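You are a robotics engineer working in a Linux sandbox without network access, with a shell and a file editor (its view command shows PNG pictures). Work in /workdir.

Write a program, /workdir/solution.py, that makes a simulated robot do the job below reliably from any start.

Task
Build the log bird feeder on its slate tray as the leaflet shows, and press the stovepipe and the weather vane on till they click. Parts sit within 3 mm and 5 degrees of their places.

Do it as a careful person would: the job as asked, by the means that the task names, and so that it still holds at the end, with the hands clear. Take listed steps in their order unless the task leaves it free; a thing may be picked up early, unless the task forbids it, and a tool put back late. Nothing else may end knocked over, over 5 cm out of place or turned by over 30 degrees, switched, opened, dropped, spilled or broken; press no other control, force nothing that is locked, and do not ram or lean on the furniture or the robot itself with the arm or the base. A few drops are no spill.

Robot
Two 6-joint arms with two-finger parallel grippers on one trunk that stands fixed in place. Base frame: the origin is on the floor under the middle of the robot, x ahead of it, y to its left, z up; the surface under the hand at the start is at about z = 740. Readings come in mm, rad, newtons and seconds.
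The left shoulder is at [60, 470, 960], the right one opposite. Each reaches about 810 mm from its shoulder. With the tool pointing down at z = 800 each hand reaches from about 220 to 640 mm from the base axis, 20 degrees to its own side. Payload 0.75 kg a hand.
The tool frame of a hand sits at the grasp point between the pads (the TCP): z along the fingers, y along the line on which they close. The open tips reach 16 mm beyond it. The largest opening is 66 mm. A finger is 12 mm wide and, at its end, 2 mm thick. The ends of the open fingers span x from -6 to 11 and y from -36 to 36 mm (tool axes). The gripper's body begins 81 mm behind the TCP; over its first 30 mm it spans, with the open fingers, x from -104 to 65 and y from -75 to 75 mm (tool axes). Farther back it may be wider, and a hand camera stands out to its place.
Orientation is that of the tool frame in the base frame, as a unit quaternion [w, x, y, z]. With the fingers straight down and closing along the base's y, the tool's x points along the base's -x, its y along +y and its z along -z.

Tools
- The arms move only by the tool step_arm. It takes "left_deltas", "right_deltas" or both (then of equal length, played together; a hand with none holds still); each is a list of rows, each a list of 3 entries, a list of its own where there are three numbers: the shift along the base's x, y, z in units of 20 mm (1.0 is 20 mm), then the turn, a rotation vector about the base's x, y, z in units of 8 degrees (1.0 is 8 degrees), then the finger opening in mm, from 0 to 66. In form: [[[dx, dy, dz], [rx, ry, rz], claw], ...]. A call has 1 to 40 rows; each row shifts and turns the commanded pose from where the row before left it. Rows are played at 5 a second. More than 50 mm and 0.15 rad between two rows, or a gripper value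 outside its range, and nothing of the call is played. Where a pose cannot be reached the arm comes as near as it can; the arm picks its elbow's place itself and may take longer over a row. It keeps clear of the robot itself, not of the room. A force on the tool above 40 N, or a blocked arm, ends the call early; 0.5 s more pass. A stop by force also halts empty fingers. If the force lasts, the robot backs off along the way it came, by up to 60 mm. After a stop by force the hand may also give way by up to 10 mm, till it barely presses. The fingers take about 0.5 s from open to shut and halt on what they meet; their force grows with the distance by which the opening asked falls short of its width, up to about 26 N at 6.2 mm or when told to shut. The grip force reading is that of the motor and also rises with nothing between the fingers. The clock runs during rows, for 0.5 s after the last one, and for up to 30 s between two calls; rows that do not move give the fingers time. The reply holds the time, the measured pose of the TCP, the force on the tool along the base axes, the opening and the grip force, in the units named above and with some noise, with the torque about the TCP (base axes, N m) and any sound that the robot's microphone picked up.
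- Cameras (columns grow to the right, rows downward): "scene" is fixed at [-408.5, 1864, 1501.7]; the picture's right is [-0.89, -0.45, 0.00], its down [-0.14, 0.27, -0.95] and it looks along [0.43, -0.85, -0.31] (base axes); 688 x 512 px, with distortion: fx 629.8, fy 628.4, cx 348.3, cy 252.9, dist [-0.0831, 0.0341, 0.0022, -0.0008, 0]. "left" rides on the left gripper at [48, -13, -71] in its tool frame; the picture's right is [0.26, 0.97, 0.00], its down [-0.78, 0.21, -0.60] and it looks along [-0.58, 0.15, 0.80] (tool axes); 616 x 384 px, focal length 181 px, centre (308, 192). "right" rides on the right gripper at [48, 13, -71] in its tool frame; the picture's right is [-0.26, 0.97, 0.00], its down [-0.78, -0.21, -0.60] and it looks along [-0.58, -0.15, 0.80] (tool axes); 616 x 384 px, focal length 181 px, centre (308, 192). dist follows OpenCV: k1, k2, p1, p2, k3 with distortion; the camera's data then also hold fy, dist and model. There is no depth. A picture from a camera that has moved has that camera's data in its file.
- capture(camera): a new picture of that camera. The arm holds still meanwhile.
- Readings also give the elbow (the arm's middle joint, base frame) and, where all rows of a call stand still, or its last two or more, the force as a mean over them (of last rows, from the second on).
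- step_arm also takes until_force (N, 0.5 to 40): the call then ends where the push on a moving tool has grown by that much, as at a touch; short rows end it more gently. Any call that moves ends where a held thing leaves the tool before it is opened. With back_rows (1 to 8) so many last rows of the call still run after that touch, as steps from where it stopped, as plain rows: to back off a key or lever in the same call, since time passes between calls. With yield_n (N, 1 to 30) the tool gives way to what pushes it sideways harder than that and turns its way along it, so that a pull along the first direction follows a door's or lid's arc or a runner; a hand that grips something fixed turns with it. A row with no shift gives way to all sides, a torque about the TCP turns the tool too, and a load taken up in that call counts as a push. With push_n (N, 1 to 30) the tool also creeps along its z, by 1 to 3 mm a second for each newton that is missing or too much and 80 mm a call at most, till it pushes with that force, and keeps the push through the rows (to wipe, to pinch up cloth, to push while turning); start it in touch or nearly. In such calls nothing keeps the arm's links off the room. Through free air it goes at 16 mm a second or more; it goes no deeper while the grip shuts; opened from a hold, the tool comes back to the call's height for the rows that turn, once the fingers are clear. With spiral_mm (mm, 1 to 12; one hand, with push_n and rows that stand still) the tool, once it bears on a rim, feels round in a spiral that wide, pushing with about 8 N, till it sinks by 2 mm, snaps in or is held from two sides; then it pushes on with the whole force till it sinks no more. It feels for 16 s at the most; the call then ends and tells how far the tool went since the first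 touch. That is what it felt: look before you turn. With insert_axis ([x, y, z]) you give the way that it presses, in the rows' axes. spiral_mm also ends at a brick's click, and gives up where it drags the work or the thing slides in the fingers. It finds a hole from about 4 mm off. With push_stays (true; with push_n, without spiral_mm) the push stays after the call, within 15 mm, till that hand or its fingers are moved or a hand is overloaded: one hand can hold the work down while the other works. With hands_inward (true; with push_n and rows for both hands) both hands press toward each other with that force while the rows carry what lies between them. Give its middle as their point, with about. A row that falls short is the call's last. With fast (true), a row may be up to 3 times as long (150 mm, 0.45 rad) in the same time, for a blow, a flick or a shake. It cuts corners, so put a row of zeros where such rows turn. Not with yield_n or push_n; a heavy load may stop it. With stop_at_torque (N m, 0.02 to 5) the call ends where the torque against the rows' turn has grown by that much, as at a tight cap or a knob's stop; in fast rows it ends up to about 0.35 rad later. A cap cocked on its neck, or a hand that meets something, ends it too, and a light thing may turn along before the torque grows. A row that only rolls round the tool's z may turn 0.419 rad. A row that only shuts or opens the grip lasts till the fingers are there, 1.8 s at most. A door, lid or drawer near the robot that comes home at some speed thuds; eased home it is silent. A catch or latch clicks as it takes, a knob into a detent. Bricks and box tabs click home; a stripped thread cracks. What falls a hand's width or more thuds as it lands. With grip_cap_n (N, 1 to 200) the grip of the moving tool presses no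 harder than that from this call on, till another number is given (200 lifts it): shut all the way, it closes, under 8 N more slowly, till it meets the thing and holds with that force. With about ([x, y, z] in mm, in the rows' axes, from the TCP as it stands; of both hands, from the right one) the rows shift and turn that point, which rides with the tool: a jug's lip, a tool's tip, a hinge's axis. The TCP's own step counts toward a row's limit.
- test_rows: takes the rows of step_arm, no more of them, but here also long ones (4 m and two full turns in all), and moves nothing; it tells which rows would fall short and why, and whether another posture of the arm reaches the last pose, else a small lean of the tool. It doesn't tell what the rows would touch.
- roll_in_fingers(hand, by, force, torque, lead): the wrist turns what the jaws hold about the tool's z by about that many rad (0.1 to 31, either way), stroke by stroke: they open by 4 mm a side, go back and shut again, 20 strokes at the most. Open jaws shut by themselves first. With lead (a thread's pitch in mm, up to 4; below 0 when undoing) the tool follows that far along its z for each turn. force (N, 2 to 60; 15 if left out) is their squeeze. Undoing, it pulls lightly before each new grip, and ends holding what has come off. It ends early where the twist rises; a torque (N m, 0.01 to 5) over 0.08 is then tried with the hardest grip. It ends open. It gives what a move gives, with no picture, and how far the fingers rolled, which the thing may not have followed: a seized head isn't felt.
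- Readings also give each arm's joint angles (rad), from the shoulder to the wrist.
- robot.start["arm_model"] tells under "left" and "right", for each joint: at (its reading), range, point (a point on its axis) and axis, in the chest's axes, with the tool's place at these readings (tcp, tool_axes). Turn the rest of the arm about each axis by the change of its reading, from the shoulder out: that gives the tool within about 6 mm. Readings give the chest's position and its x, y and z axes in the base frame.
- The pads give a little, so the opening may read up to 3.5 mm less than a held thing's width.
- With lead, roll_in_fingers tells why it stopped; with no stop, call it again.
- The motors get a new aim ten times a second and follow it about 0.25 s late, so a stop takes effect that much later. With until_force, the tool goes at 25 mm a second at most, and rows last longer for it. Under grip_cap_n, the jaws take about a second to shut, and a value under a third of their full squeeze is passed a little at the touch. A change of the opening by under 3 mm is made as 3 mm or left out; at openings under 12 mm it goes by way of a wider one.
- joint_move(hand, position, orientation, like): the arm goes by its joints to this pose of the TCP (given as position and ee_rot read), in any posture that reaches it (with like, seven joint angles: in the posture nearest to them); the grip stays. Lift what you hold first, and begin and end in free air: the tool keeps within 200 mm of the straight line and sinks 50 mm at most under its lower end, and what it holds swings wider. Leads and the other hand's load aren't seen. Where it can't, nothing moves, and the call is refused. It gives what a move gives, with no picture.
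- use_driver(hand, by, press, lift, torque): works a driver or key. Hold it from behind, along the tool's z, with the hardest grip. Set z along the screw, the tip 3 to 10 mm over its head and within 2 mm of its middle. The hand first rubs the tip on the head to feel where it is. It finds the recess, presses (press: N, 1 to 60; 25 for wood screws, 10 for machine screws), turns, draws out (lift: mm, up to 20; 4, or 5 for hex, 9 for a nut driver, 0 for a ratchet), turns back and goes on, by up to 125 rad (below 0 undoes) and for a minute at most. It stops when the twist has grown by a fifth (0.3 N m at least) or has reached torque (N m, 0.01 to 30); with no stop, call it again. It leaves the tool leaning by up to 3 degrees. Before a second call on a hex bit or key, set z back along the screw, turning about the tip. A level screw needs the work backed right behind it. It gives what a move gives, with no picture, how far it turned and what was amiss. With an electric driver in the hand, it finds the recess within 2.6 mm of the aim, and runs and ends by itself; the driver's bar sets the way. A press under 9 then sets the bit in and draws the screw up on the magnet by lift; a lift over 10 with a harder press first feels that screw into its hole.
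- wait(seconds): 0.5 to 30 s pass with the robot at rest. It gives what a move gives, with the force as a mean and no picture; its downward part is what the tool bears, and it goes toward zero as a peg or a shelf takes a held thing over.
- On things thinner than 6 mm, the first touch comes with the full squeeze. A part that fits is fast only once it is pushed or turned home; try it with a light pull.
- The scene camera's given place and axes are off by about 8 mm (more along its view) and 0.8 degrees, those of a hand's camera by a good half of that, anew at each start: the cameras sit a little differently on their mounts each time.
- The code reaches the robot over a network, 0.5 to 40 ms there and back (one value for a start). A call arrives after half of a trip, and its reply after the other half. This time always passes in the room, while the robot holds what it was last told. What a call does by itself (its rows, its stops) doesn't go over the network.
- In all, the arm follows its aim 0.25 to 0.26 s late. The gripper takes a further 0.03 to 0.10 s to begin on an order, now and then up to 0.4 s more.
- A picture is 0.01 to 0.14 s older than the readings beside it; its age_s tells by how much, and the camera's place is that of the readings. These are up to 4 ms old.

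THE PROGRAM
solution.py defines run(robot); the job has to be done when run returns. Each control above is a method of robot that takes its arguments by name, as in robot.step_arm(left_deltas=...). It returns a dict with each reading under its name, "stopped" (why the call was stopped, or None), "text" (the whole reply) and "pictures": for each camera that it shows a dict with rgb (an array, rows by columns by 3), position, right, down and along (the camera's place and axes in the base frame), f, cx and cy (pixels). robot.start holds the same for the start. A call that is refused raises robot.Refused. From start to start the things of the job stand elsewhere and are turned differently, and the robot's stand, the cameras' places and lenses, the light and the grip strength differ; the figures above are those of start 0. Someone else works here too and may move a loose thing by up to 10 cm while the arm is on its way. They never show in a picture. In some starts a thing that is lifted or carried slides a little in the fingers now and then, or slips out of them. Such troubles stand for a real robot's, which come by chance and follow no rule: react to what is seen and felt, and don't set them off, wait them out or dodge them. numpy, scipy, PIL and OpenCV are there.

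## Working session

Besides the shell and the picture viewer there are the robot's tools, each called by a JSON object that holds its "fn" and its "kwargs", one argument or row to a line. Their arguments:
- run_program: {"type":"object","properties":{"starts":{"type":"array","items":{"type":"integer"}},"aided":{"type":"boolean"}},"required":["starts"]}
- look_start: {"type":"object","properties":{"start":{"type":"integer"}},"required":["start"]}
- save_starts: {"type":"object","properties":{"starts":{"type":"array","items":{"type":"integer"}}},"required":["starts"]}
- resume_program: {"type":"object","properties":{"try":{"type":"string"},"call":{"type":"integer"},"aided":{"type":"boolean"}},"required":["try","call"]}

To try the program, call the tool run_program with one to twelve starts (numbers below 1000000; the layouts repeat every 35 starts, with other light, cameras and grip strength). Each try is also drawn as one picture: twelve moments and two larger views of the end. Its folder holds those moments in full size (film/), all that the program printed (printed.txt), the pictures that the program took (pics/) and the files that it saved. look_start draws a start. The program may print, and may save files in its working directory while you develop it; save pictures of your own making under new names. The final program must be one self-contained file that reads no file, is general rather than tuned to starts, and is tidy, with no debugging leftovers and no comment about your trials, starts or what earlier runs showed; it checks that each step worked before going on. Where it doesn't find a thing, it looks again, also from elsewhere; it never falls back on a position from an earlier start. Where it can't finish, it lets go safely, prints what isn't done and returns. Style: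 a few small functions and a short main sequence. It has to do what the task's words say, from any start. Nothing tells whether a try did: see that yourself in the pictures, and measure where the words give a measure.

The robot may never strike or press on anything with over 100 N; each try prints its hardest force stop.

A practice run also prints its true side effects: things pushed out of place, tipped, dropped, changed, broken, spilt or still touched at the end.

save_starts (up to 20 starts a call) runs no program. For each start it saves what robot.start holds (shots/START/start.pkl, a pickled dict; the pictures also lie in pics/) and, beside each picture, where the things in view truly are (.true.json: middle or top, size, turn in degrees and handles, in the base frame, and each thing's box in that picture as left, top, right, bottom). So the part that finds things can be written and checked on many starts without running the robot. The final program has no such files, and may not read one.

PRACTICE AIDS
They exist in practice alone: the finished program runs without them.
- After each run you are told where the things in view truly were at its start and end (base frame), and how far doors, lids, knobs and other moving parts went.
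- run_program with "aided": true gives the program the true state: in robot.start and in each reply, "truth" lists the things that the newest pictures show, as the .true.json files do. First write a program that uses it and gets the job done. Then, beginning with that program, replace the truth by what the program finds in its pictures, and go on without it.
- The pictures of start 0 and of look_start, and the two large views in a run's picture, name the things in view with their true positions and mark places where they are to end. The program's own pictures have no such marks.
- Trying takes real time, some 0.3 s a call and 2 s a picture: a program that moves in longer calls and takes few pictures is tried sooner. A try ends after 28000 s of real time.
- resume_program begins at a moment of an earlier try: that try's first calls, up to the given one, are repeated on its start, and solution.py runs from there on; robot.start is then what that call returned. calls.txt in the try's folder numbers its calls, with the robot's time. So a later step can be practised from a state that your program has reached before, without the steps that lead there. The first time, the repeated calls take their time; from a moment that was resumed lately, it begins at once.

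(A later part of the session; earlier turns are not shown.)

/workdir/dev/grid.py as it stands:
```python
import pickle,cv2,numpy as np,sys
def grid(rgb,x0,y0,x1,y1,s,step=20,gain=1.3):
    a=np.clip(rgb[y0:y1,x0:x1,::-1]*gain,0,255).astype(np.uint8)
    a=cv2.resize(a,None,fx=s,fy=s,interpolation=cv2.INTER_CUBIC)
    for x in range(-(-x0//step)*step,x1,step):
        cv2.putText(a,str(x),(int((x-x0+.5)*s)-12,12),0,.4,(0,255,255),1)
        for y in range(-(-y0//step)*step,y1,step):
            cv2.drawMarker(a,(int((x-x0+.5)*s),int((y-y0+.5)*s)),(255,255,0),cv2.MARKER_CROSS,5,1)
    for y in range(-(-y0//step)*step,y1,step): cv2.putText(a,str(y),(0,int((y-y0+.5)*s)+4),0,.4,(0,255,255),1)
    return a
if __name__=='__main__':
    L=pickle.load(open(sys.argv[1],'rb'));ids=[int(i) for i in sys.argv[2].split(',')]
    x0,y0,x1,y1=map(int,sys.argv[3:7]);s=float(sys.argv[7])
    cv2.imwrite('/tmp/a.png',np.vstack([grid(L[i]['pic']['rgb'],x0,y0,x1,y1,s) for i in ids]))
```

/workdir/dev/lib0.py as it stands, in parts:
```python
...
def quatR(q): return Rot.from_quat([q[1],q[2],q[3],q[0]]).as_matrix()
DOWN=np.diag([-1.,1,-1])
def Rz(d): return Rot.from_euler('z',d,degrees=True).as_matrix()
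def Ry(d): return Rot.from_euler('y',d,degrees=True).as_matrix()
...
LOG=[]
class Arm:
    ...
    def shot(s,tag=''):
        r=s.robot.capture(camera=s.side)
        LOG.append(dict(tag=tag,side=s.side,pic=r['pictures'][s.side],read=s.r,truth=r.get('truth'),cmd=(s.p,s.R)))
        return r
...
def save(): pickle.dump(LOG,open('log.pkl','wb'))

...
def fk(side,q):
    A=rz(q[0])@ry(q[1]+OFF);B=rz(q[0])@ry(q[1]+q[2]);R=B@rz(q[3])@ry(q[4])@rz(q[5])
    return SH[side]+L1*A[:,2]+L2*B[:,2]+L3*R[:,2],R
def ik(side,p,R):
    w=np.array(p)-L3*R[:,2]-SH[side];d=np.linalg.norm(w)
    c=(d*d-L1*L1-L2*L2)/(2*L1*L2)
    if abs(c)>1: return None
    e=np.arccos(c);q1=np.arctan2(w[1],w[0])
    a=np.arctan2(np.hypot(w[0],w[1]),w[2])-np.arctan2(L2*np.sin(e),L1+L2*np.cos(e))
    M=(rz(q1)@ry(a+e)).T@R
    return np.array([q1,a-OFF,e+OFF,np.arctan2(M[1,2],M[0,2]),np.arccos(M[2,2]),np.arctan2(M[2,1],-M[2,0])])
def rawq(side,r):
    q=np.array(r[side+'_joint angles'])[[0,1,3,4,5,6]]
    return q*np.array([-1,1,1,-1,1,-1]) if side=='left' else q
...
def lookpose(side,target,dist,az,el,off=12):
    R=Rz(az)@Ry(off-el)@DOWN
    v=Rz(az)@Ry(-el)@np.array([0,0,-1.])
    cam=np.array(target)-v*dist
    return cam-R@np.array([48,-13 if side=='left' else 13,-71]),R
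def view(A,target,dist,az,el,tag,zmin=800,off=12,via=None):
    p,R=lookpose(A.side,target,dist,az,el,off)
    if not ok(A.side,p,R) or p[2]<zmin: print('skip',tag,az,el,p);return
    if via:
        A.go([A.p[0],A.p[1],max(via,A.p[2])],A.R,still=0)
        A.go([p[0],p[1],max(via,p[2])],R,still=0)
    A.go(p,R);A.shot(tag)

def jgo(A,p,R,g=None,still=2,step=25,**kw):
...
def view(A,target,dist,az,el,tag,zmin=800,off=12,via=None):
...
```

View /tmp/b.png

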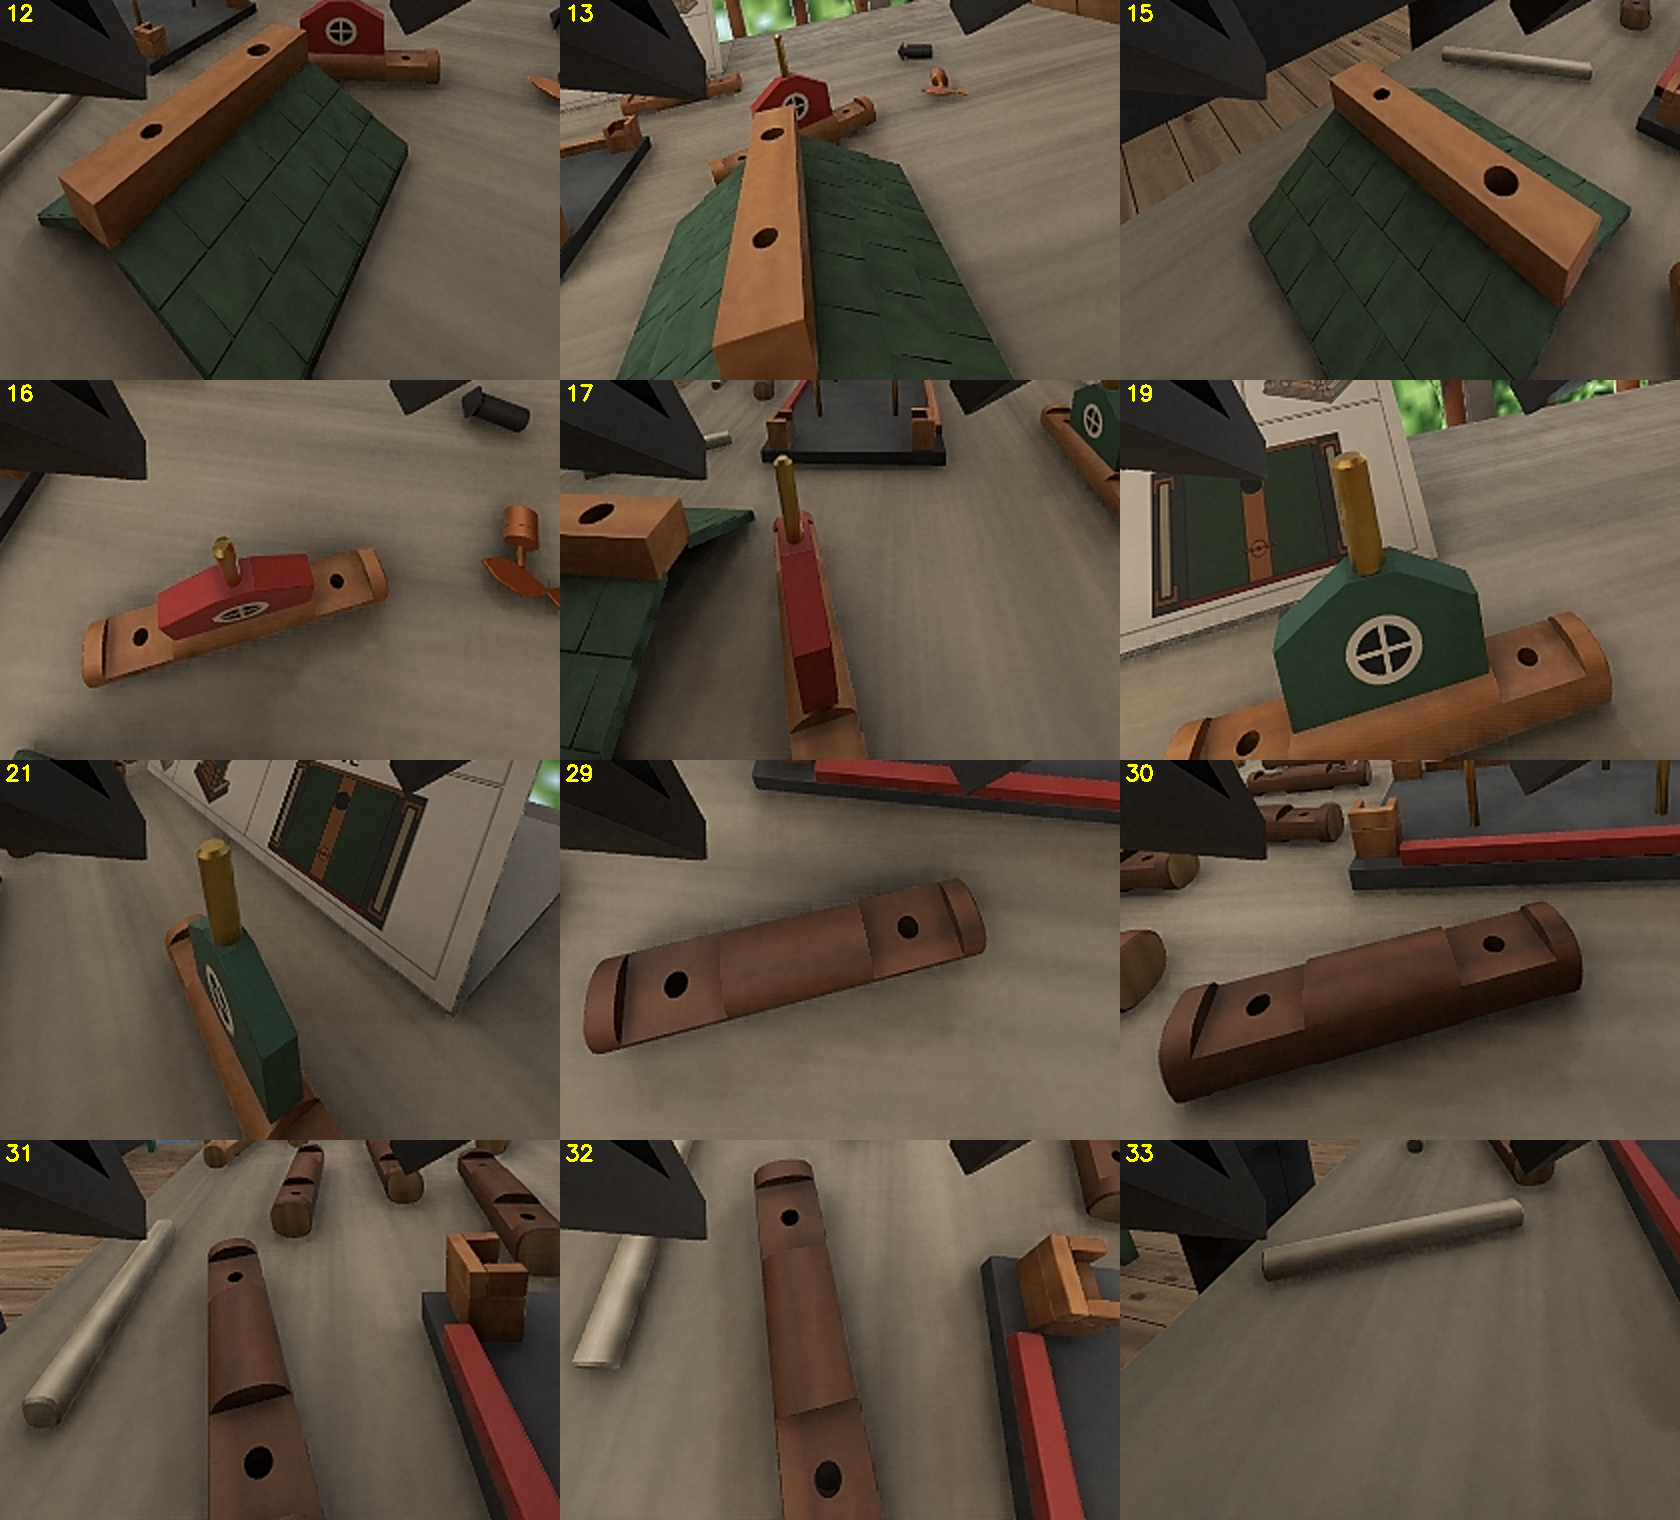

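View /tmp/a.png

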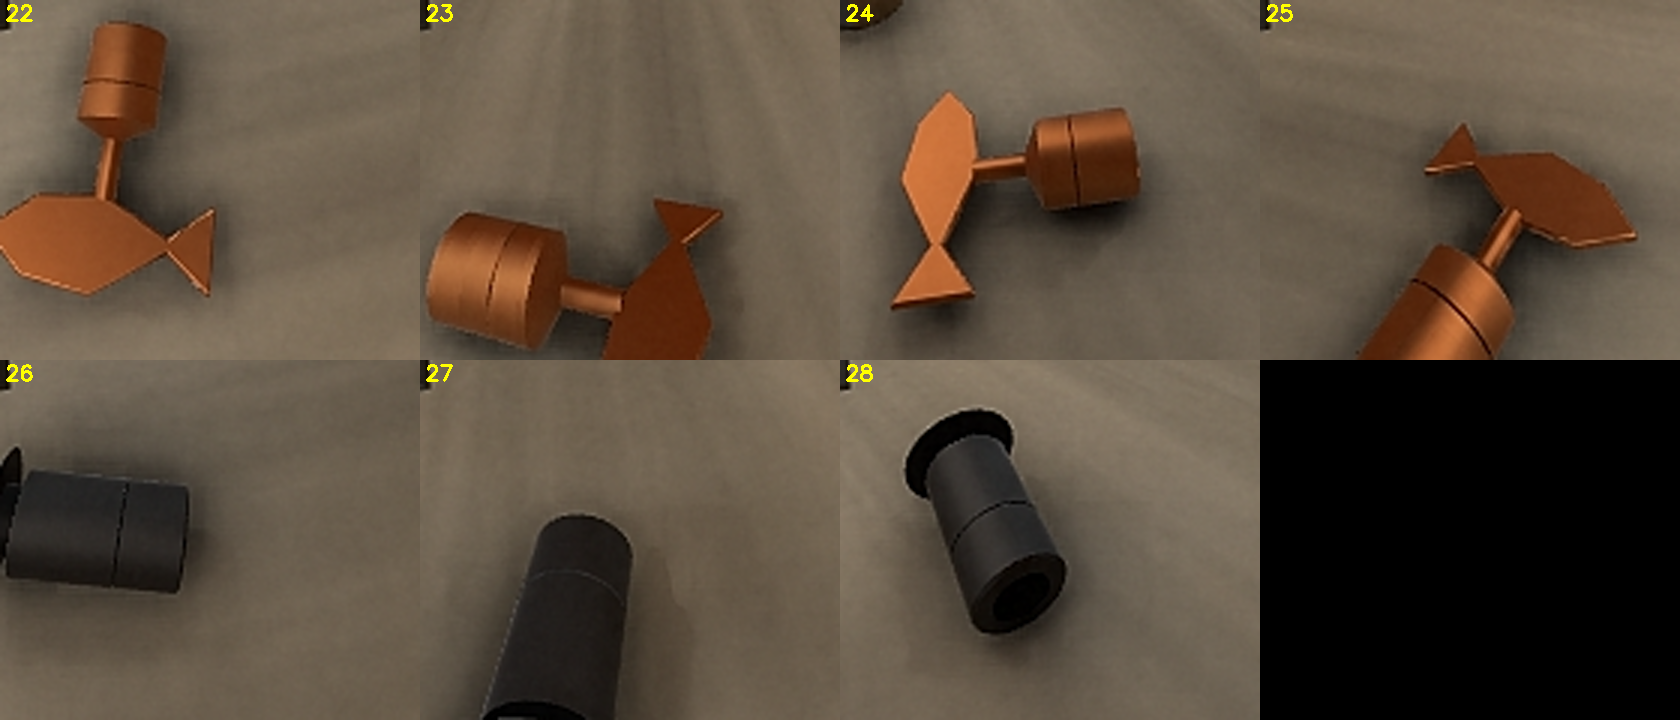

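```bash
cd /workdir; python3 - <<'EOF'
import pickle,cv2,numpy as np,sys
sys.path.insert(0,'dev')
from grid import grid
L=pickle.load(open('runs/008_start190/log.pkl','rb'))
ims=[grid(L[i]['pic']['rgb'],0,0,616,384,1.4,40,2.0) for i in [34,35,36,38,40,41]]
cv2.imwrite('/tmp/a.png',np.vstack([np.hstack(ims[i:i+2]) for i in (0,2,4)]))
EOF
```

```text
(no output)
```

View /tmp/a.png

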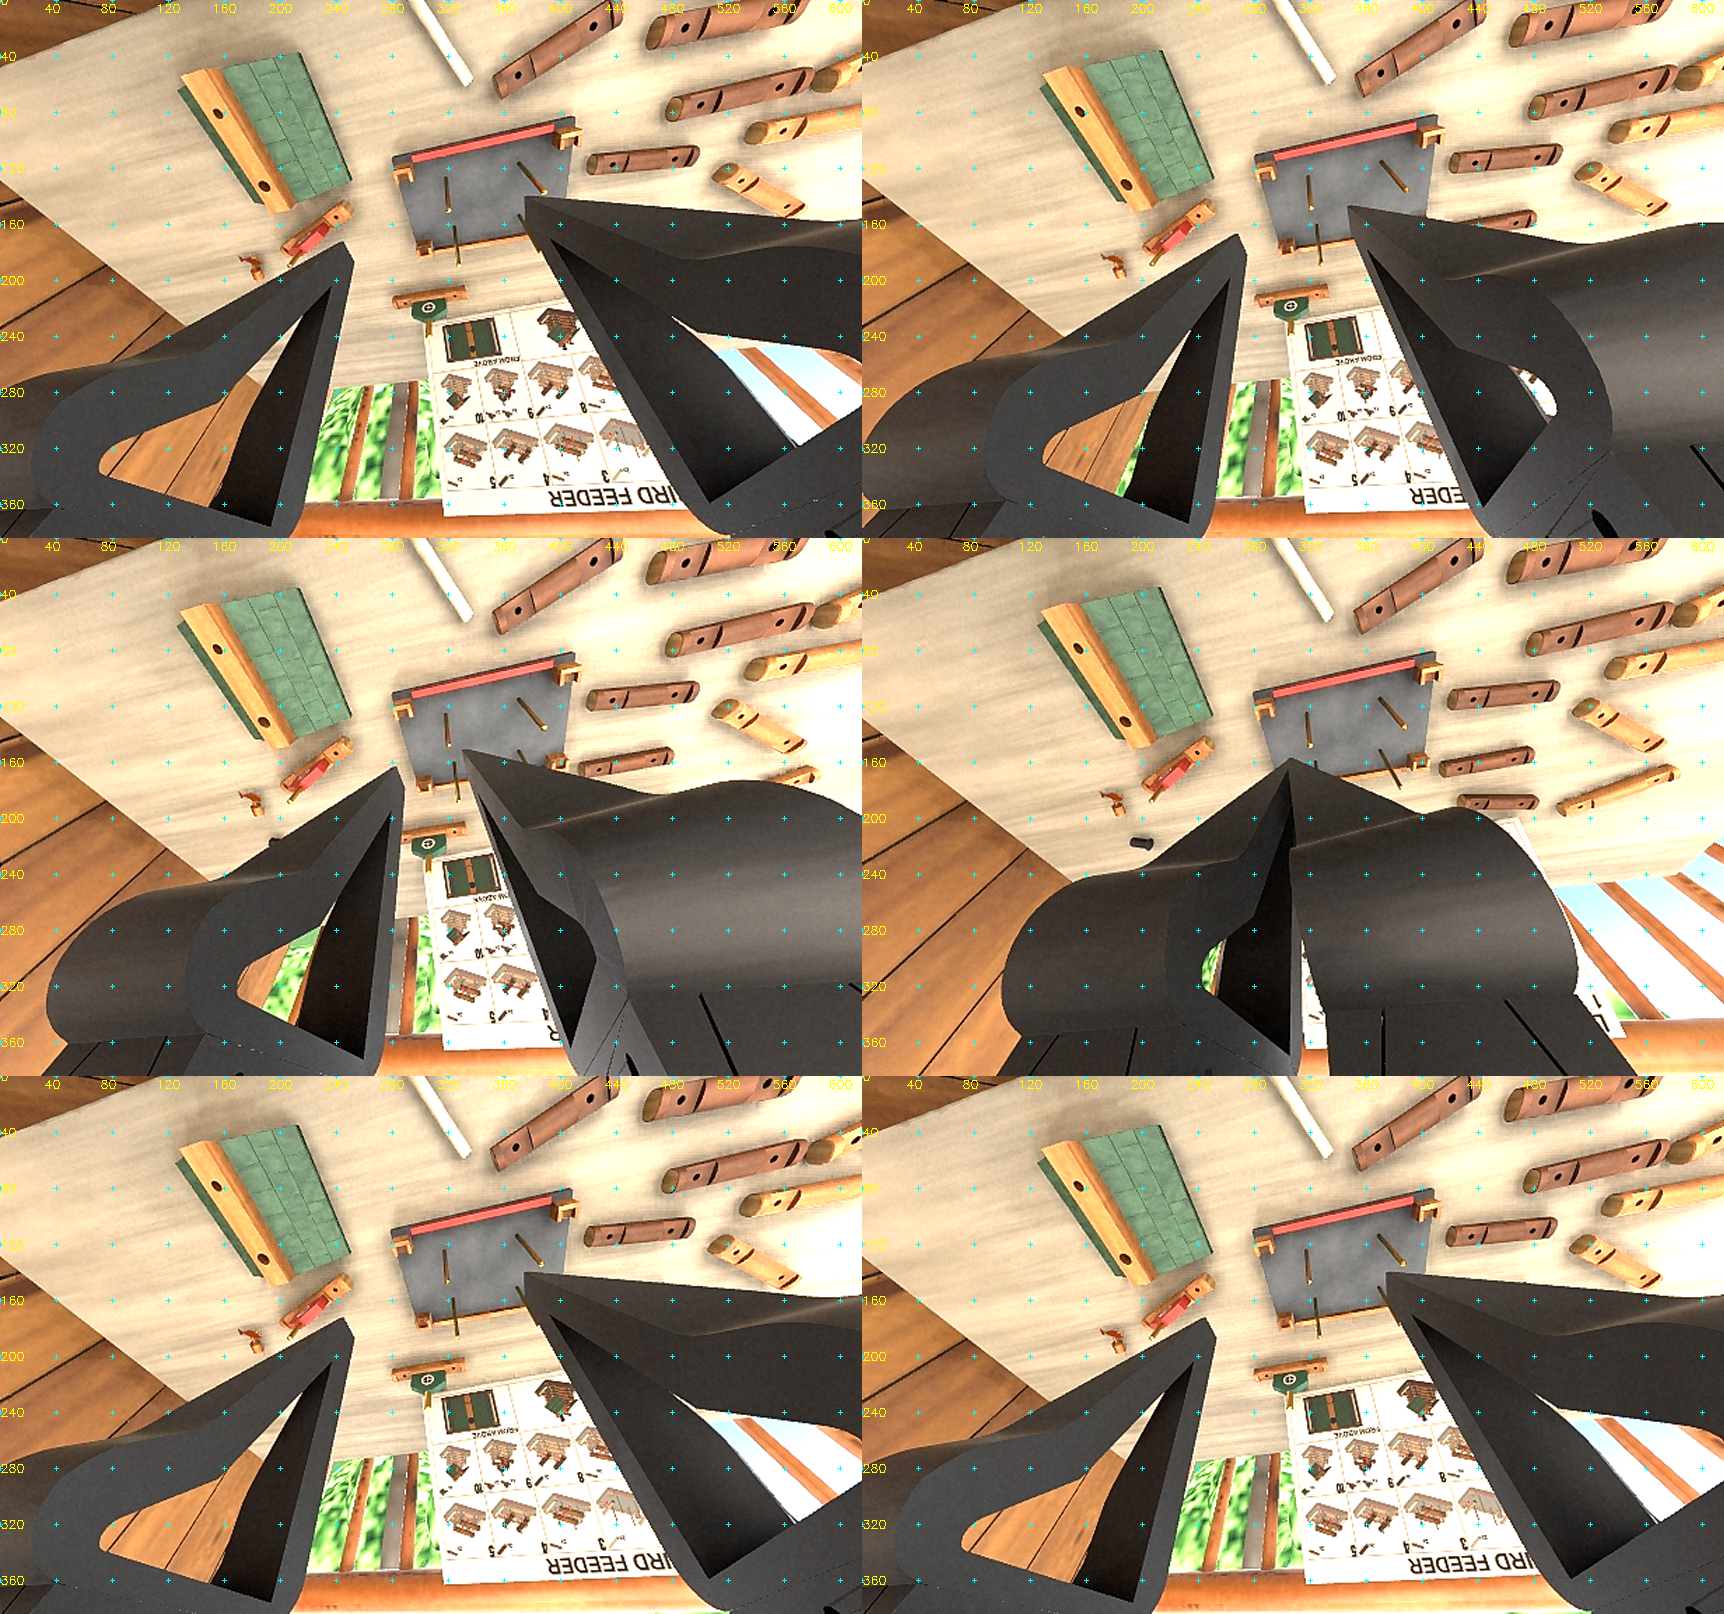

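```bash
cd /workdir; cat > solution.py <<'EOF'
import sys; sys.path.insert(0,'/workdir/dev')
from lib0 import *
def run(robot):
    R=Arm(robot,'right');L=Arm(robot,'left')
    jgo(R,[330,-200,1060],DOWN)
    for roll,g in [(0,66),(0,24),(90,24),(180,24),(-90,24)]:
        jgo(L,[400,30,900],Rz(-52)@Ry(-65)@DOWN@Rz(roll),g,still=4)
        if (roll,g)==(0,66):
            view(R,[370,70,920],260,40,30,'grip')
        else: R.shot('grip')
        LOG[-1]['other']=L.r
    jgo(L,[300,350,1050],DOWN,66)
    p,Rm=lookpose('right',[456,-162,790],170,60,25)
    print(p,ik('right',p,Rm))
    jgo(R,p,Rm,24,still=4);R.shot('step')
    q0=ik('right',p,Rm);u=q0.copy()
    def setq(u,still=1):
        jgo(R,*fk('right',u),still=still)
        q=ik('right',R.r['right_position'],quatR(R.r['right_ee_rot']))
        print('  u',np.round((u-q0)*1000,1),'q',np.round((rawq('right',R.r)-q0)*1000,1))
        R.shot('step');LOG[-1]['u']=u.copy()
    for k in [0.02,0.04,0.045,0.05,0.052,0.054,0.05,0.04,0.03,0.02,0.01,0,-0.01,-0.02,-0.022,-0.024,-0.03,-0.02,-0.01,0,0.01,0.02,0.03]:
        setq(q0+k*np.array([1,-1,1,1,1,1]))
    for t in [1,3,10]:
        R.r=robot.wait(seconds=t);print(np.round((rawq('right',R.r)-q0)*1000,1));R.shot('step')
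    save()
EOF
```

```text
(no output)
```

{"fn": "run_program", "kwargs": {
  "starts": [190]
}}

```text
start 190: the program ran to its end; ended at 64 s after 67 calls; force stops 0; side effects: none; picture: runs/009_start190/film.png
truly, at the start (base frame, mm): birch perch middle [249.0, -38.0, 746.0], turned -85.0 degrees; birch perch middle [282.0, -255.0, 746.0], turned 29.0 degrees; long log middle [252.0, 207.0, 752.0], turned -100.0 degrees; long log middle [314.0, 261.0, 752.0], turned -89.0 degrees; short log middle [327.0, 69.0, 752.0], turned -94.0 degrees; short log middle [316.0, -80.0, 752.0], turned 108.0 degrees; long log middle [381.0, 254.0, 752.0], turned -74.0 degrees; long log middle [441.0, 215.0, 752.0], turned -92.0 degrees; short log middle [393.0, 107.0, 752.0], turned -90.0 degrees; short log middle [442.0, 31.0, 752.0], turned -97.0 degrees; long log middle [517.0, 191.0, 752.0], turned -124.0 degrees; long log middle [633.0, 238.0, 752.0], turned -68.0 degrees; short log middle [616.0, 69.0, 752.0], turned 77.0 degrees; short log middle [535.0, 33.0, 752.0], turned -90.0 degrees; red gable middle [448.0, -403.0, 789.0], turned -69.0 degrees; green gable middle [616.0, -270.0, 789.0], turned -90.0 degrees
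truly, at the end (base frame, mm): birch perch middle [249.0, -38.0, 746.0], turned -85.0 degrees; birch perch middle [282.0, -255.0, 746.0], turned 29.0 degrees; long log middle [252.0, 207.0, 752.0], turned -100.0 degrees; long log middle [314.0, 261.0, 752.0], turned -89.0 degrees; short log middle [327.0, 69.0, 752.0], turned -94.0 degrees; short log middle [316.0, -80.0, 752.0], turned 108.0 degrees; long log middle [381.0, 254.0, 752.0], turned -74.0 degrees; long log middle [441.0, 215.0, 752.0], turned -92.0 degrees; short log middle [393.0, 107.0, 752.0], turned -90.0 degrees; short log middle [442.0, 31.0, 752.0], turned -97.0 degrees; long log middle [517.0, 191.0, 752.0], turned -124.0 degrees; long log middle [633.0, 238.0, 752.0], turned -68.0 degrees; short log middle [616.0, 69.0, 752.0], turned 77.0 degrees; short log middle [535.0, 33.0, 752.0], turned -90.0 degrees; red gable middle [448.0, -403.0, 789.0], turned -69.0 degrees; green gable middle [616.0, -270.0, 789.0], turned -90.0 degrees
 None [-9.7, -6.0, 0.6] 24.5 []
  u [ 20. -20.  20.  20.  20.  20.] q [ 15.8 -27.   33.1  45.2  32.    3.9]
go right [ 455.2 -173.4  887.3] err [-4.9 -2.   0.3] [0.35 1.29 0.03] None [-9.6, -5.3, 0.4] 24.5 []
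  u [ 10. -10.  10.  10.  10.  10.] q [  4.8 -16.   21.1  31.2  25.   -5.1]
go right [ 462.7 -176.4  885.7] err [-4.5 -1.8  0.2] [ 0.58  1.41 -0.09] None [-9.8, -5.6, 0.3] 24.5 []
  u [0. 0. 0. 0. 0. 0.] q [ -7.2  -6.    8.1  25.2  13.  -15.1]
go right [ 470.2 -179.5  884.1] err [-4.8 -1.7  0.2] [0.37 1.1  0.18] None [-10.1, -6.7, 0.9] 24.5 []
  u [-10.  10. -10. -10. -10. -10.] q [-14.2   3.    1.1  11.2   1.  -27.1]
go right [ 477.6 -182.8  882.4] err [-4.4 -1.1  0.3] [ 0.53  1.42 -0.05] None [-10.0, -5.8, 0.7] 24.5 []
  u [-20.  20. -20. -20. -20. -20.] q [-25.2  17.  -17.9   3.2  -1.  -36.1]
go right [ 479.1 -183.4  882.1] err [-4.4 -1.8  0.6] [0.47 1.52 0.06] None [-10.2, -5.0, 0.8] 24.5 []
  u [-22.  22. -22. -22. -22. -22.] q [-28.2  17.  -17.9   3.2  -1.  -40.1]
go right [ 480.6 -184.1  881.8] err [-4.  -1.6  1.2] [0.28 1.15 0.22] None [-6.8, -4.3, 1.4] 24.5 []
  u [-24.  24. -24. -24. -24. -24.] q [-28.2  17.  -19.9  -3.8  -8.  -40.1]
go right [ 485.  -186.1  880.8] err [-5.1 -1.4  0.8] [0.29 1.19 0.22] None [-8.8, -4.3, 1.6] 24.5 []
  u [-30.  30. -30. -30. -30. -30.] q [-33.2  22.  -19.9  -9.8 -15.  -45.1]
go right [ 477.6 -182.8  882.4] err [-1.5 -2.7 -2.2] [0.2  1.2  0.42] None [-3.3, -2.5, -0.6] 24.5 []
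  u [-20.  20. -20. -20. -20. -20.] q [-28.2  24.  -19.9  -2.8  -6.  -43.1]
go right [ 470.2 -179.5  884.1] err [-1.3 -2.2 -6.7] [0.26 1.29 0.19] None [2.2, 0.3, -0.6] 24.5 []
  u [-10.  10. -10. -10. -10. -10.] q [-19.2  22.   -8.9  10.2  -3.  -31.1]
go right [ 462.7 -176.4  885.7] err [ -0.6  -2.8 -10.8] [-0.28  1.41  0.47] None [10.0, 5.6, -2.7] 24.5 []
  u [0. 0. 0. 0. 0. 0.] q [ -9.2  22.    0.1  13.2   4.  -22.1]
go right [ 455.2 -173.4  887.3] err [ -1.6  -2.2 -14.8] [-0.38  2.07  0.12] None [11.0, 7.1, -3.3] 24.5 []
  u [ 10. -10.  10.  10.  10.  10.] q [  1.8  22.    8.1  29.2  17.  -10.1]
go right [ 447.6 -170.4  889. ] err [ -0.6  -3.  -14.4] [-0.57  1.72 -0.08] None [8.0, 5.7, -3.2] 24.5 []
  u [ 20. -20.  20.  20.  20.  20.] q [11.8 12.  19.1 31.2 24.   5.9]
go right [ 440.  -167.7  890.6] err [ -0.6  -4.3 -14. ] [-0.59  1.96  0.09] None [9.0, 5.0, -3.9] 24.5 []
  u [ 30. -30.  30.  30.  30.  30.] q [16.8  1.  28.1 46.2 39.   7.9]
[16.8 -1.  29.1 46.2 39.   7.9]
[18.8 -2.  29.1 46.2 41.   7.9]
[18.8 -8.  31.1 48.2 41.   7.9]
```

```bash
cd /workdir; python3 - <<'EOF'
import pickle,cv2,numpy as np,sys
sys.path.insert(0,'dev')
from grid import grid
from lib0 import *
np.set_printoptions(precision=1,suppress=True,linewidth=200)
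L=pickle.load(open('runs/009_start190/log.pkl','rb'))
ims=[grid(L[i]['pic']['rgb'],160,0,460,230,2.8,20,2.0) for i in [0,1,2,3]]
cv2.imwrite('/tmp/a.png',np.vstack([np.hstack(ims[i:i+2]) for i in (0,2)]))
q0=ik('right',*L[5]['cmd'])
for l in L[5:]:
    p=l['pic'];Rc=np.array([p['right'],p['down'],p['along']]).T
    r=l['read'];R=quatR(r['right_ee_rot'])
    if l is L[5]: M=R.T@Rc; t=R.T@(p['position']-r['right_position']); print(M,t)
    R2=Rc@M.T
    print((l.get('u',q0)-q0)[0]*1000,(rawq('right',r)-q0)*1000,(ik('right',r['right_position'],R)-q0)*1000,(ik('right',p['position']-R2@t,R2)-q0)*1000,r['right_force'])
EOF
```

```text
[[-0.3 -0.8 -0.6]
 [ 1.  -0.2 -0.2]
 [ 0.  -0.6  0.8]] [ 48.9  13.5 -71.1]
0.0 [ -2.2  31.   -1.9  17.2  11.  -15.1] [ -2.9  30.5  -1.3  19.    9.8 -16.9] [ -2.9  30.4  -1.3  19.1   9.7 -16.9] [11.8, 8.5, -1.5]
20.000000000000018 [13.8  8.  22.1 36.2 22.   1.9] [13.2  8.3 22.  36.9 21.7  2.6] [13.1  8.3 22.1 38.5 20.7 -0.1] [10.8, 7.2, -2.9]
40.000000000000036 [ 34.8 -11.   42.1  55.2  41.   26.9] [ 34.3 -10.4  39.5  54.7  42.5  27. ] [ 34.  -11.1  40.7  56.7  39.8  24.2] [11.1, 6.8, -2.7]
45.00000000000004 [ 37.8 -18.   48.1  57.2  45.   28.9] [ 38.5 -18.1  49.3  56.8  43.9  28.4] [ 37.3 -17.2  49.   58.8  42.   25.4] [11.3, 6.0, -2.5]
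50.00000000000004 [ 39.8 -25.   55.1  67.2  52.   33.9] [ 40.1 -25.   55.3  68.1  51.3  34.1] [ 40.8 -25.1  55.   68.6  50.6  32.6] [9.1, 5.4, -2.4]
52.00000000000004 [ 43.8 -25.   55.1  67.2  53.   33.9] [ 42.7 -26.4  56.8  68.1  53.2  32.3] [ 42.5 -26.1  56.9  69.1  51.4  31.4] [8.4, 6.4, -2.6]
54.00000000000005 [ 44.8 -27.   55.1  67.2  62.   35.9] [ 45.8 -27.   57.2  67.9  60.9  36.1] [ 45.3 -25.6  56.1  69.9  59.6  33.8] [4.6, 2.0, -3.9]
50.00000000000004 [ 43.8 -27.   55.1  69.2  64.   33.9] [ 43.5 -27.4  56.4  67.8  62.3  36.9] [ 42.7 -26.2  54.9  70.5  62.2  32.8] [-3.1, -1.5, -4.0]
40.000000000000036 [ 36.8 -27.   50.1  59.2  53.   29.9] [ 36.1 -27.3  51.3  58.5  52.9  30.9] [ 36.  -26.4  50.8  60.5  50.6  27.8] [-2.4, -1.3, -2.7]
30.00000000000003 [ 25.8 -27.   38.1  50.2  45.   21.9] [ 24.7 -27.5  39.5  51.3  42.8  22.1] [ 24.7 -26.6  37.8  51.6  43.2  19.9] [-7.2, -4.3, -0.5]
20.000000000000018 [ 15.8 -27.   33.1  45.2  32.    3.9] [ 14.8 -27.6  35.1  46.2  29.7   2.3] [ 14.6 -26.9  33.1  46.5  31.5   1.9] [-9.7, -6.0, 0.6]
10.000000000000009 [  4.8 -16.   21.1  31.2  25.   -5.1] [  4.7 -17.3  20.6  31.2  23.6  -3.2] [  4.2 -16.1  19.4  33.6  23.1  -6.5] [-9.6, -5.3, 0.4]
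0.0 [ -7.2  -6.    8.1  25.2  13.  -15.1] [ -7.1  -6.2   9.2  26.6  13.7 -15.1] [ -7.1  -6.2   8.7  27.7  12.2 -17. ] [-9.8, -5.6, 0.3]
-10.000000000000009 [-14.2   3.    1.1  11.2   1.  -27.1] [-14.4   2.    1.9  10.3   0.2 -25.1] [-14.6   2.6   1.3  13.5  -0.3 -29.1] [-10.1, -6.7, 0.9]
-20.000000000000018 [-25.2  17.  -17.9   3.2  -1.  -36.1] [-25.7  15.4 -14.3   5.6  -3.9 -34.2] [-25.7  17.6 -17.6   6.2  -2.3 -37.2] [-10.0, -5.8, 0.7]
-22.00000000000002 [-28.2  17.  -17.9   3.2  -1.  -40.1] [-29.1  17.2 -17.4   4.3  -2.1 -39.5] [-29.   17.8 -18.4   5.9  -2.7 -41.5] [-10.2, -5.0, 0.8]
-24.00000000000002 [-28.2  17.  -19.9  -3.8  -8.  -40.1] [-28.9  17.7 -19.1  -5.   -6.9 -39.3] [-29.5  17.5 -18.8  -2.   -8.9 -41.9] [-6.8, -4.3, 1.4]
-30.00000000000003 [-33.2  22.  -19.9  -9.8 -15.  -45.1] [-33.5  22.  -20.7 -10.4 -15.1 -44.4] [-33.8  22.  -19.6  -7.5 -17.4 -47.4] [-8.8, -4.3, 1.6]
-20.000000000000018 [-28.2  24.  -19.9  -2.8  -6.  -43.1] [-29.8  24.  -20.1   0.6  -5.7 -45. ] [-29.2  23.2 -19.1  -0.2  -7.4 -44.5] [-3.3, -2.5, -0.6]
-10.000000000000009 [-19.2  22.   -8.9  10.2  -3.  -31.1] [-19.5  22.   -7.1  12.5  -6.1 -32.4] [-19.5  22.6  -9.6  12.7  -4.2 -33.5] [2.2, 0.3, -0.6]
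0.0 [ -9.2  22.    0.1  13.2   4.  -22.1] [ -9.1  22.4  -0.6  15.2   4.  -23.8] [ -9.   22.4  -0.6  16.    2.9 -24.8] [10.0, 5.6, -2.7]
10.000000000000009 [  1.8  22.    8.1  29.2  17.  -10.1] [ 1.4 22.1  7.4 29.5 16.3 -8.6] [  1.5  21.4   8.5  32.   14.4 -11.6] [11.0, 7.1, -3.3]
20.000000000000018 [11.8 12.  19.1 31.2 24.   5.9] [11.7 10.5 19.  31.9 22.4  8.2] [10.7 10.9 19.  33.8 22.   3.9] [8.0, 5.7, -3.2]
30.00000000000003 [16.8  1.  28.1 46.2 39.   7.9] [17.9 -0.2 29.2 45.3 37.6 10.5] [17.3  0.3 28.6 48.7 37.7  6.1] [9.0, 5.0, -3.9]
0.0 [16.8 -1.  29.1 46.2 39.   7.9] [17.5 -1.2 30.5 47.8 37.4  8.8] [17.5 -0.5 29.2 48.9 37.9  6. ] [8.1, 5.0, -3.7]
0.0 [18.8 -2.  29.1 46.2 41.   7.9] [18.1 -3.5 31.3 47.6 38.9  7.9] [18.1 -2.2 29.8 48.9 38.3  6.4] [7.0, 4.3, -2.6]
0.0 [18.8 -8.  31.1 48.2 41.   7.9] [18.7 -7.9 32.1 49.5 40.4  8. ] [18.5 -7.2 31.7 49.5 39.4  6.4] [4.8, 2.7, -3.0]
```

View /tmp/a.png

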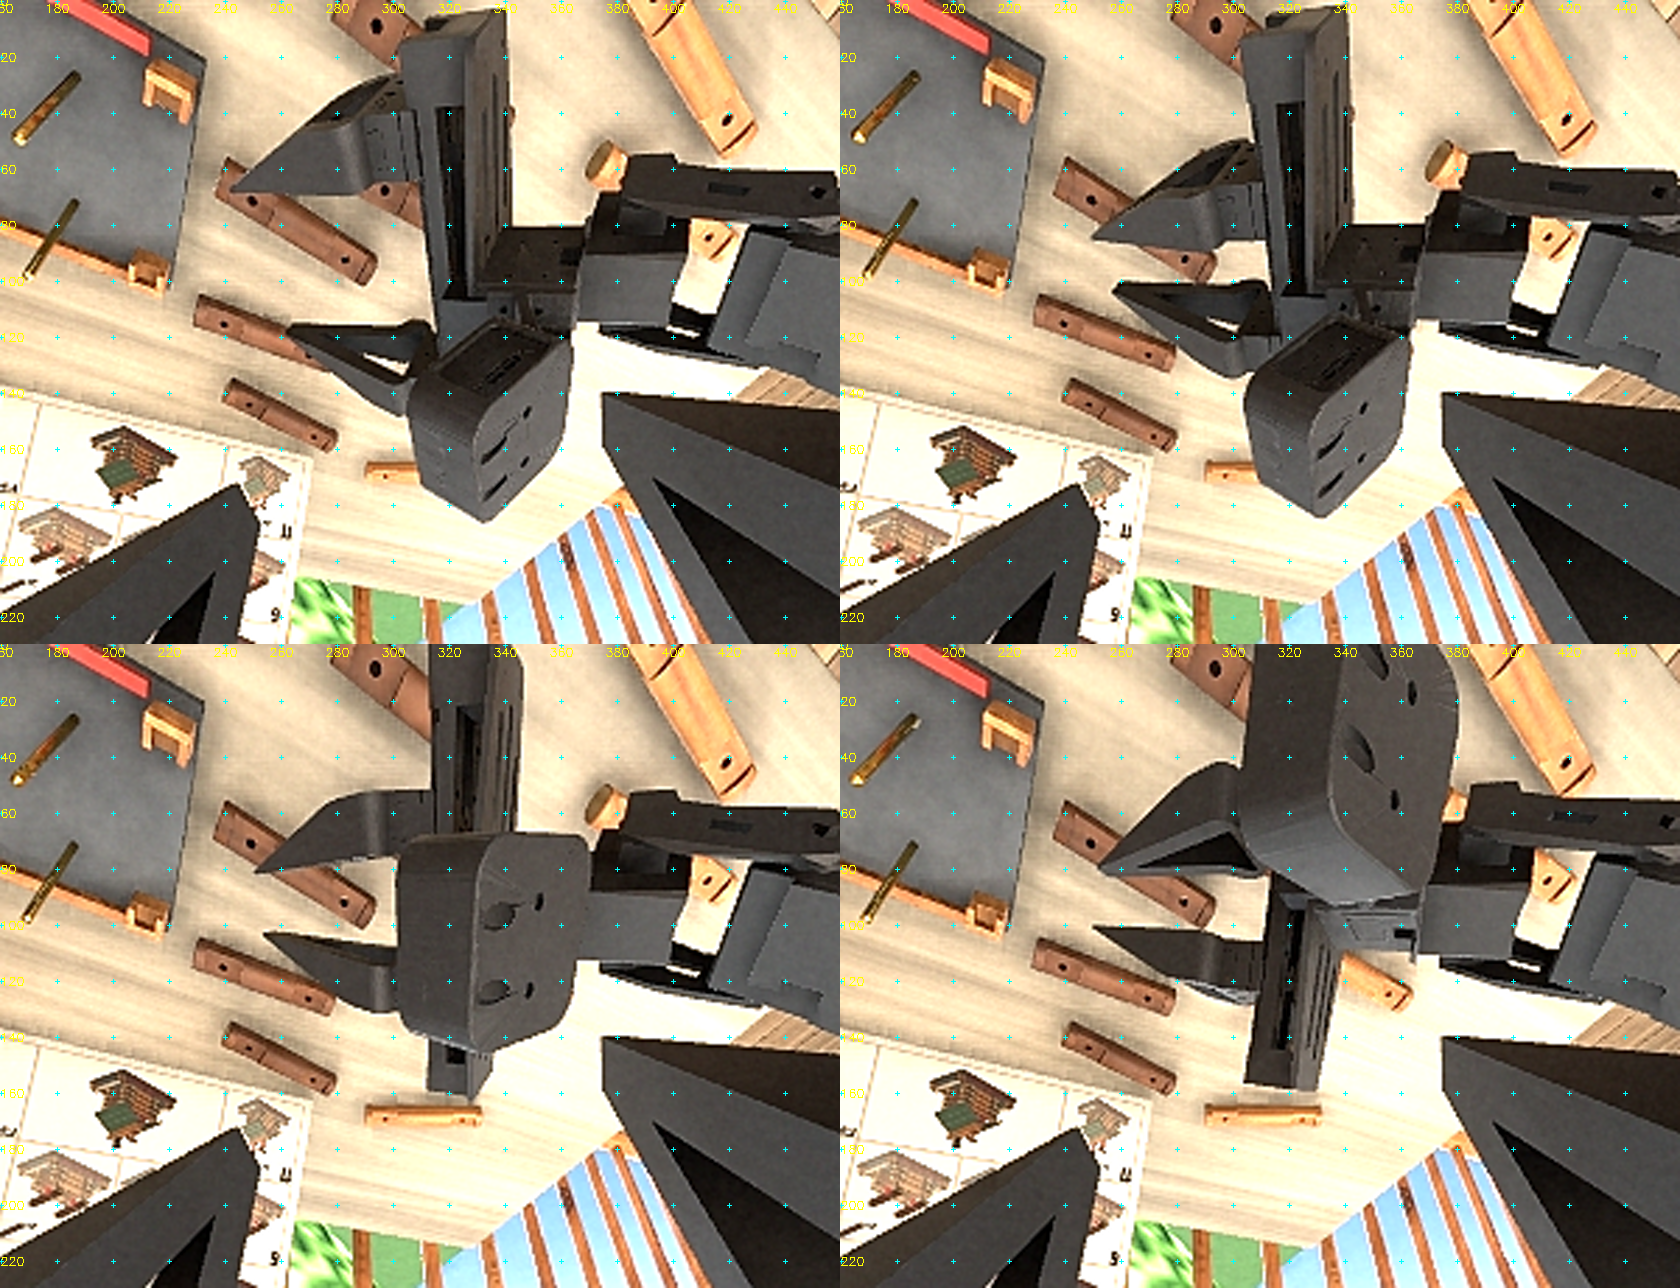

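```bash
cd /workdir; cat > dev/col.py <<'EOF'
import pickle,numpy as np,cv2
H=np.zeros((3,400,400))
tabs=[]
for s in list(range(35)):
    st=pickle.load(open(f'shots/{s}/start.pkl','rb'))
    for c in ['left','right']:
        p=st['pictures'][c];im=cv2.GaussianBlur(p['rgb'].astype(np.float32),(0,0),0.7)
        u,v=np.meshgrid(np.arange(616),np.arange(384))
        r=p['along']+p['right']*((u-308)/181)[...,None]+p['down']*((v-192)/181)[...,None]
        P=p['position']+r*((740-p['position'][2])/r[...,2])[...,None]
        m=(r[...,2]<0)&(P[...,0]>290)&(P[...,0]<600)&(abs(P[...,1])<450)&(v<135)
        t=np.median(im[m],0);tabs.append(t)
        x=np.log((im+4)/(t+4))
        g=np.hypot(*np.gradient(x[...,1]))
        m&=(g<0.05)
        x=x[m];a=x[:,0]-x[:,1];b=x[:,2]-x[:,1];l=x[:,1]
        H[0]+=np.histogram2d(b,a,400,[[-1.2,.8],[-.7,1.3]])[0]
        H[1]+=np.histogram2d(l,a,400,[[-3,1],[-.7,1.3]])[0]
        H[2]+=np.histogram2d(l,b,400,[[-3,1],[-1.2,.8]])[0]
tabs=np.array(tabs);print(tabs.mean(0),np.log(tabs[:,0]/tabs[:,1]).mean(),np.log(tabs[:,0]/tabs[:,1]).std(),np.log(tabs[:,2]/tabs[:,1]).mean(),np.log(tabs[:,2]/tabs[:,1]).std(),tabs[:,1].min(),tabs[:,1].max())
o=[]
for h,(ya,yb,xa,xb) in zip(H,[(-1.2,.8,-.7,1.3),(-3,1,-.7,1.3),(-3,1,-1.2,.8)]):
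    a=cv2.applyColorMap(np.clip(np.log1p(h)*36,0,255).astype(np.uint8),cv2.COLORMAP_INFERNO);a=cv2.resize(a,None,fx=1.5,fy=1.5)
    for x in np.arange(-1.2,1.3,.2):
        X=int((x-xa)/(xb-xa)*600);cv2.line(a,(X,0),(X,600),(70,70,70));cv2.putText(a,f'{x:.1f}',(X,12),0,.4,(255,255,255))
    for y in np.arange(-3,1,.2 if yb-ya<3 else .5):
        Y=int((y-ya)/(yb-ya)*600);cv2.line(a,(0,Y),(600,Y),(70,70,70));cv2.putText(a,f'{y:.1f}',(0,Y),0,.4,(255,255,255))
    o.append(a)
cv2.imwrite('/tmp/a.png',np.hstack(o))
EOF
python3 dev/col.py; python3 - <<'EOF'
import pickle,cv2,numpy as np,sys
sys.path.insert(0,'dev')
from grid import grid
L=pickle.load(open('runs/008_start190/log.pkl','rb'))
ims=[grid(L[i]['pic']['rgb'],225,130,395,210,5,10,2.0) for i in [34,35,36,37]]
cv2.imwrite('/tmp/b.png',np.vstack([np.hstack(ims[i:i+2]) for i in (0,2)]))
print([L[i]['read']['right_finger_gap'] for i in range(34,39)])
EOF
```

```text
[131.81416 116.91331  97.14549] 0.12008547 0.044025924 -0.18717305 0.05077419 73.96495 163.1738
[65.9, 40.0, 24.1, 11.9, 0.0]
```

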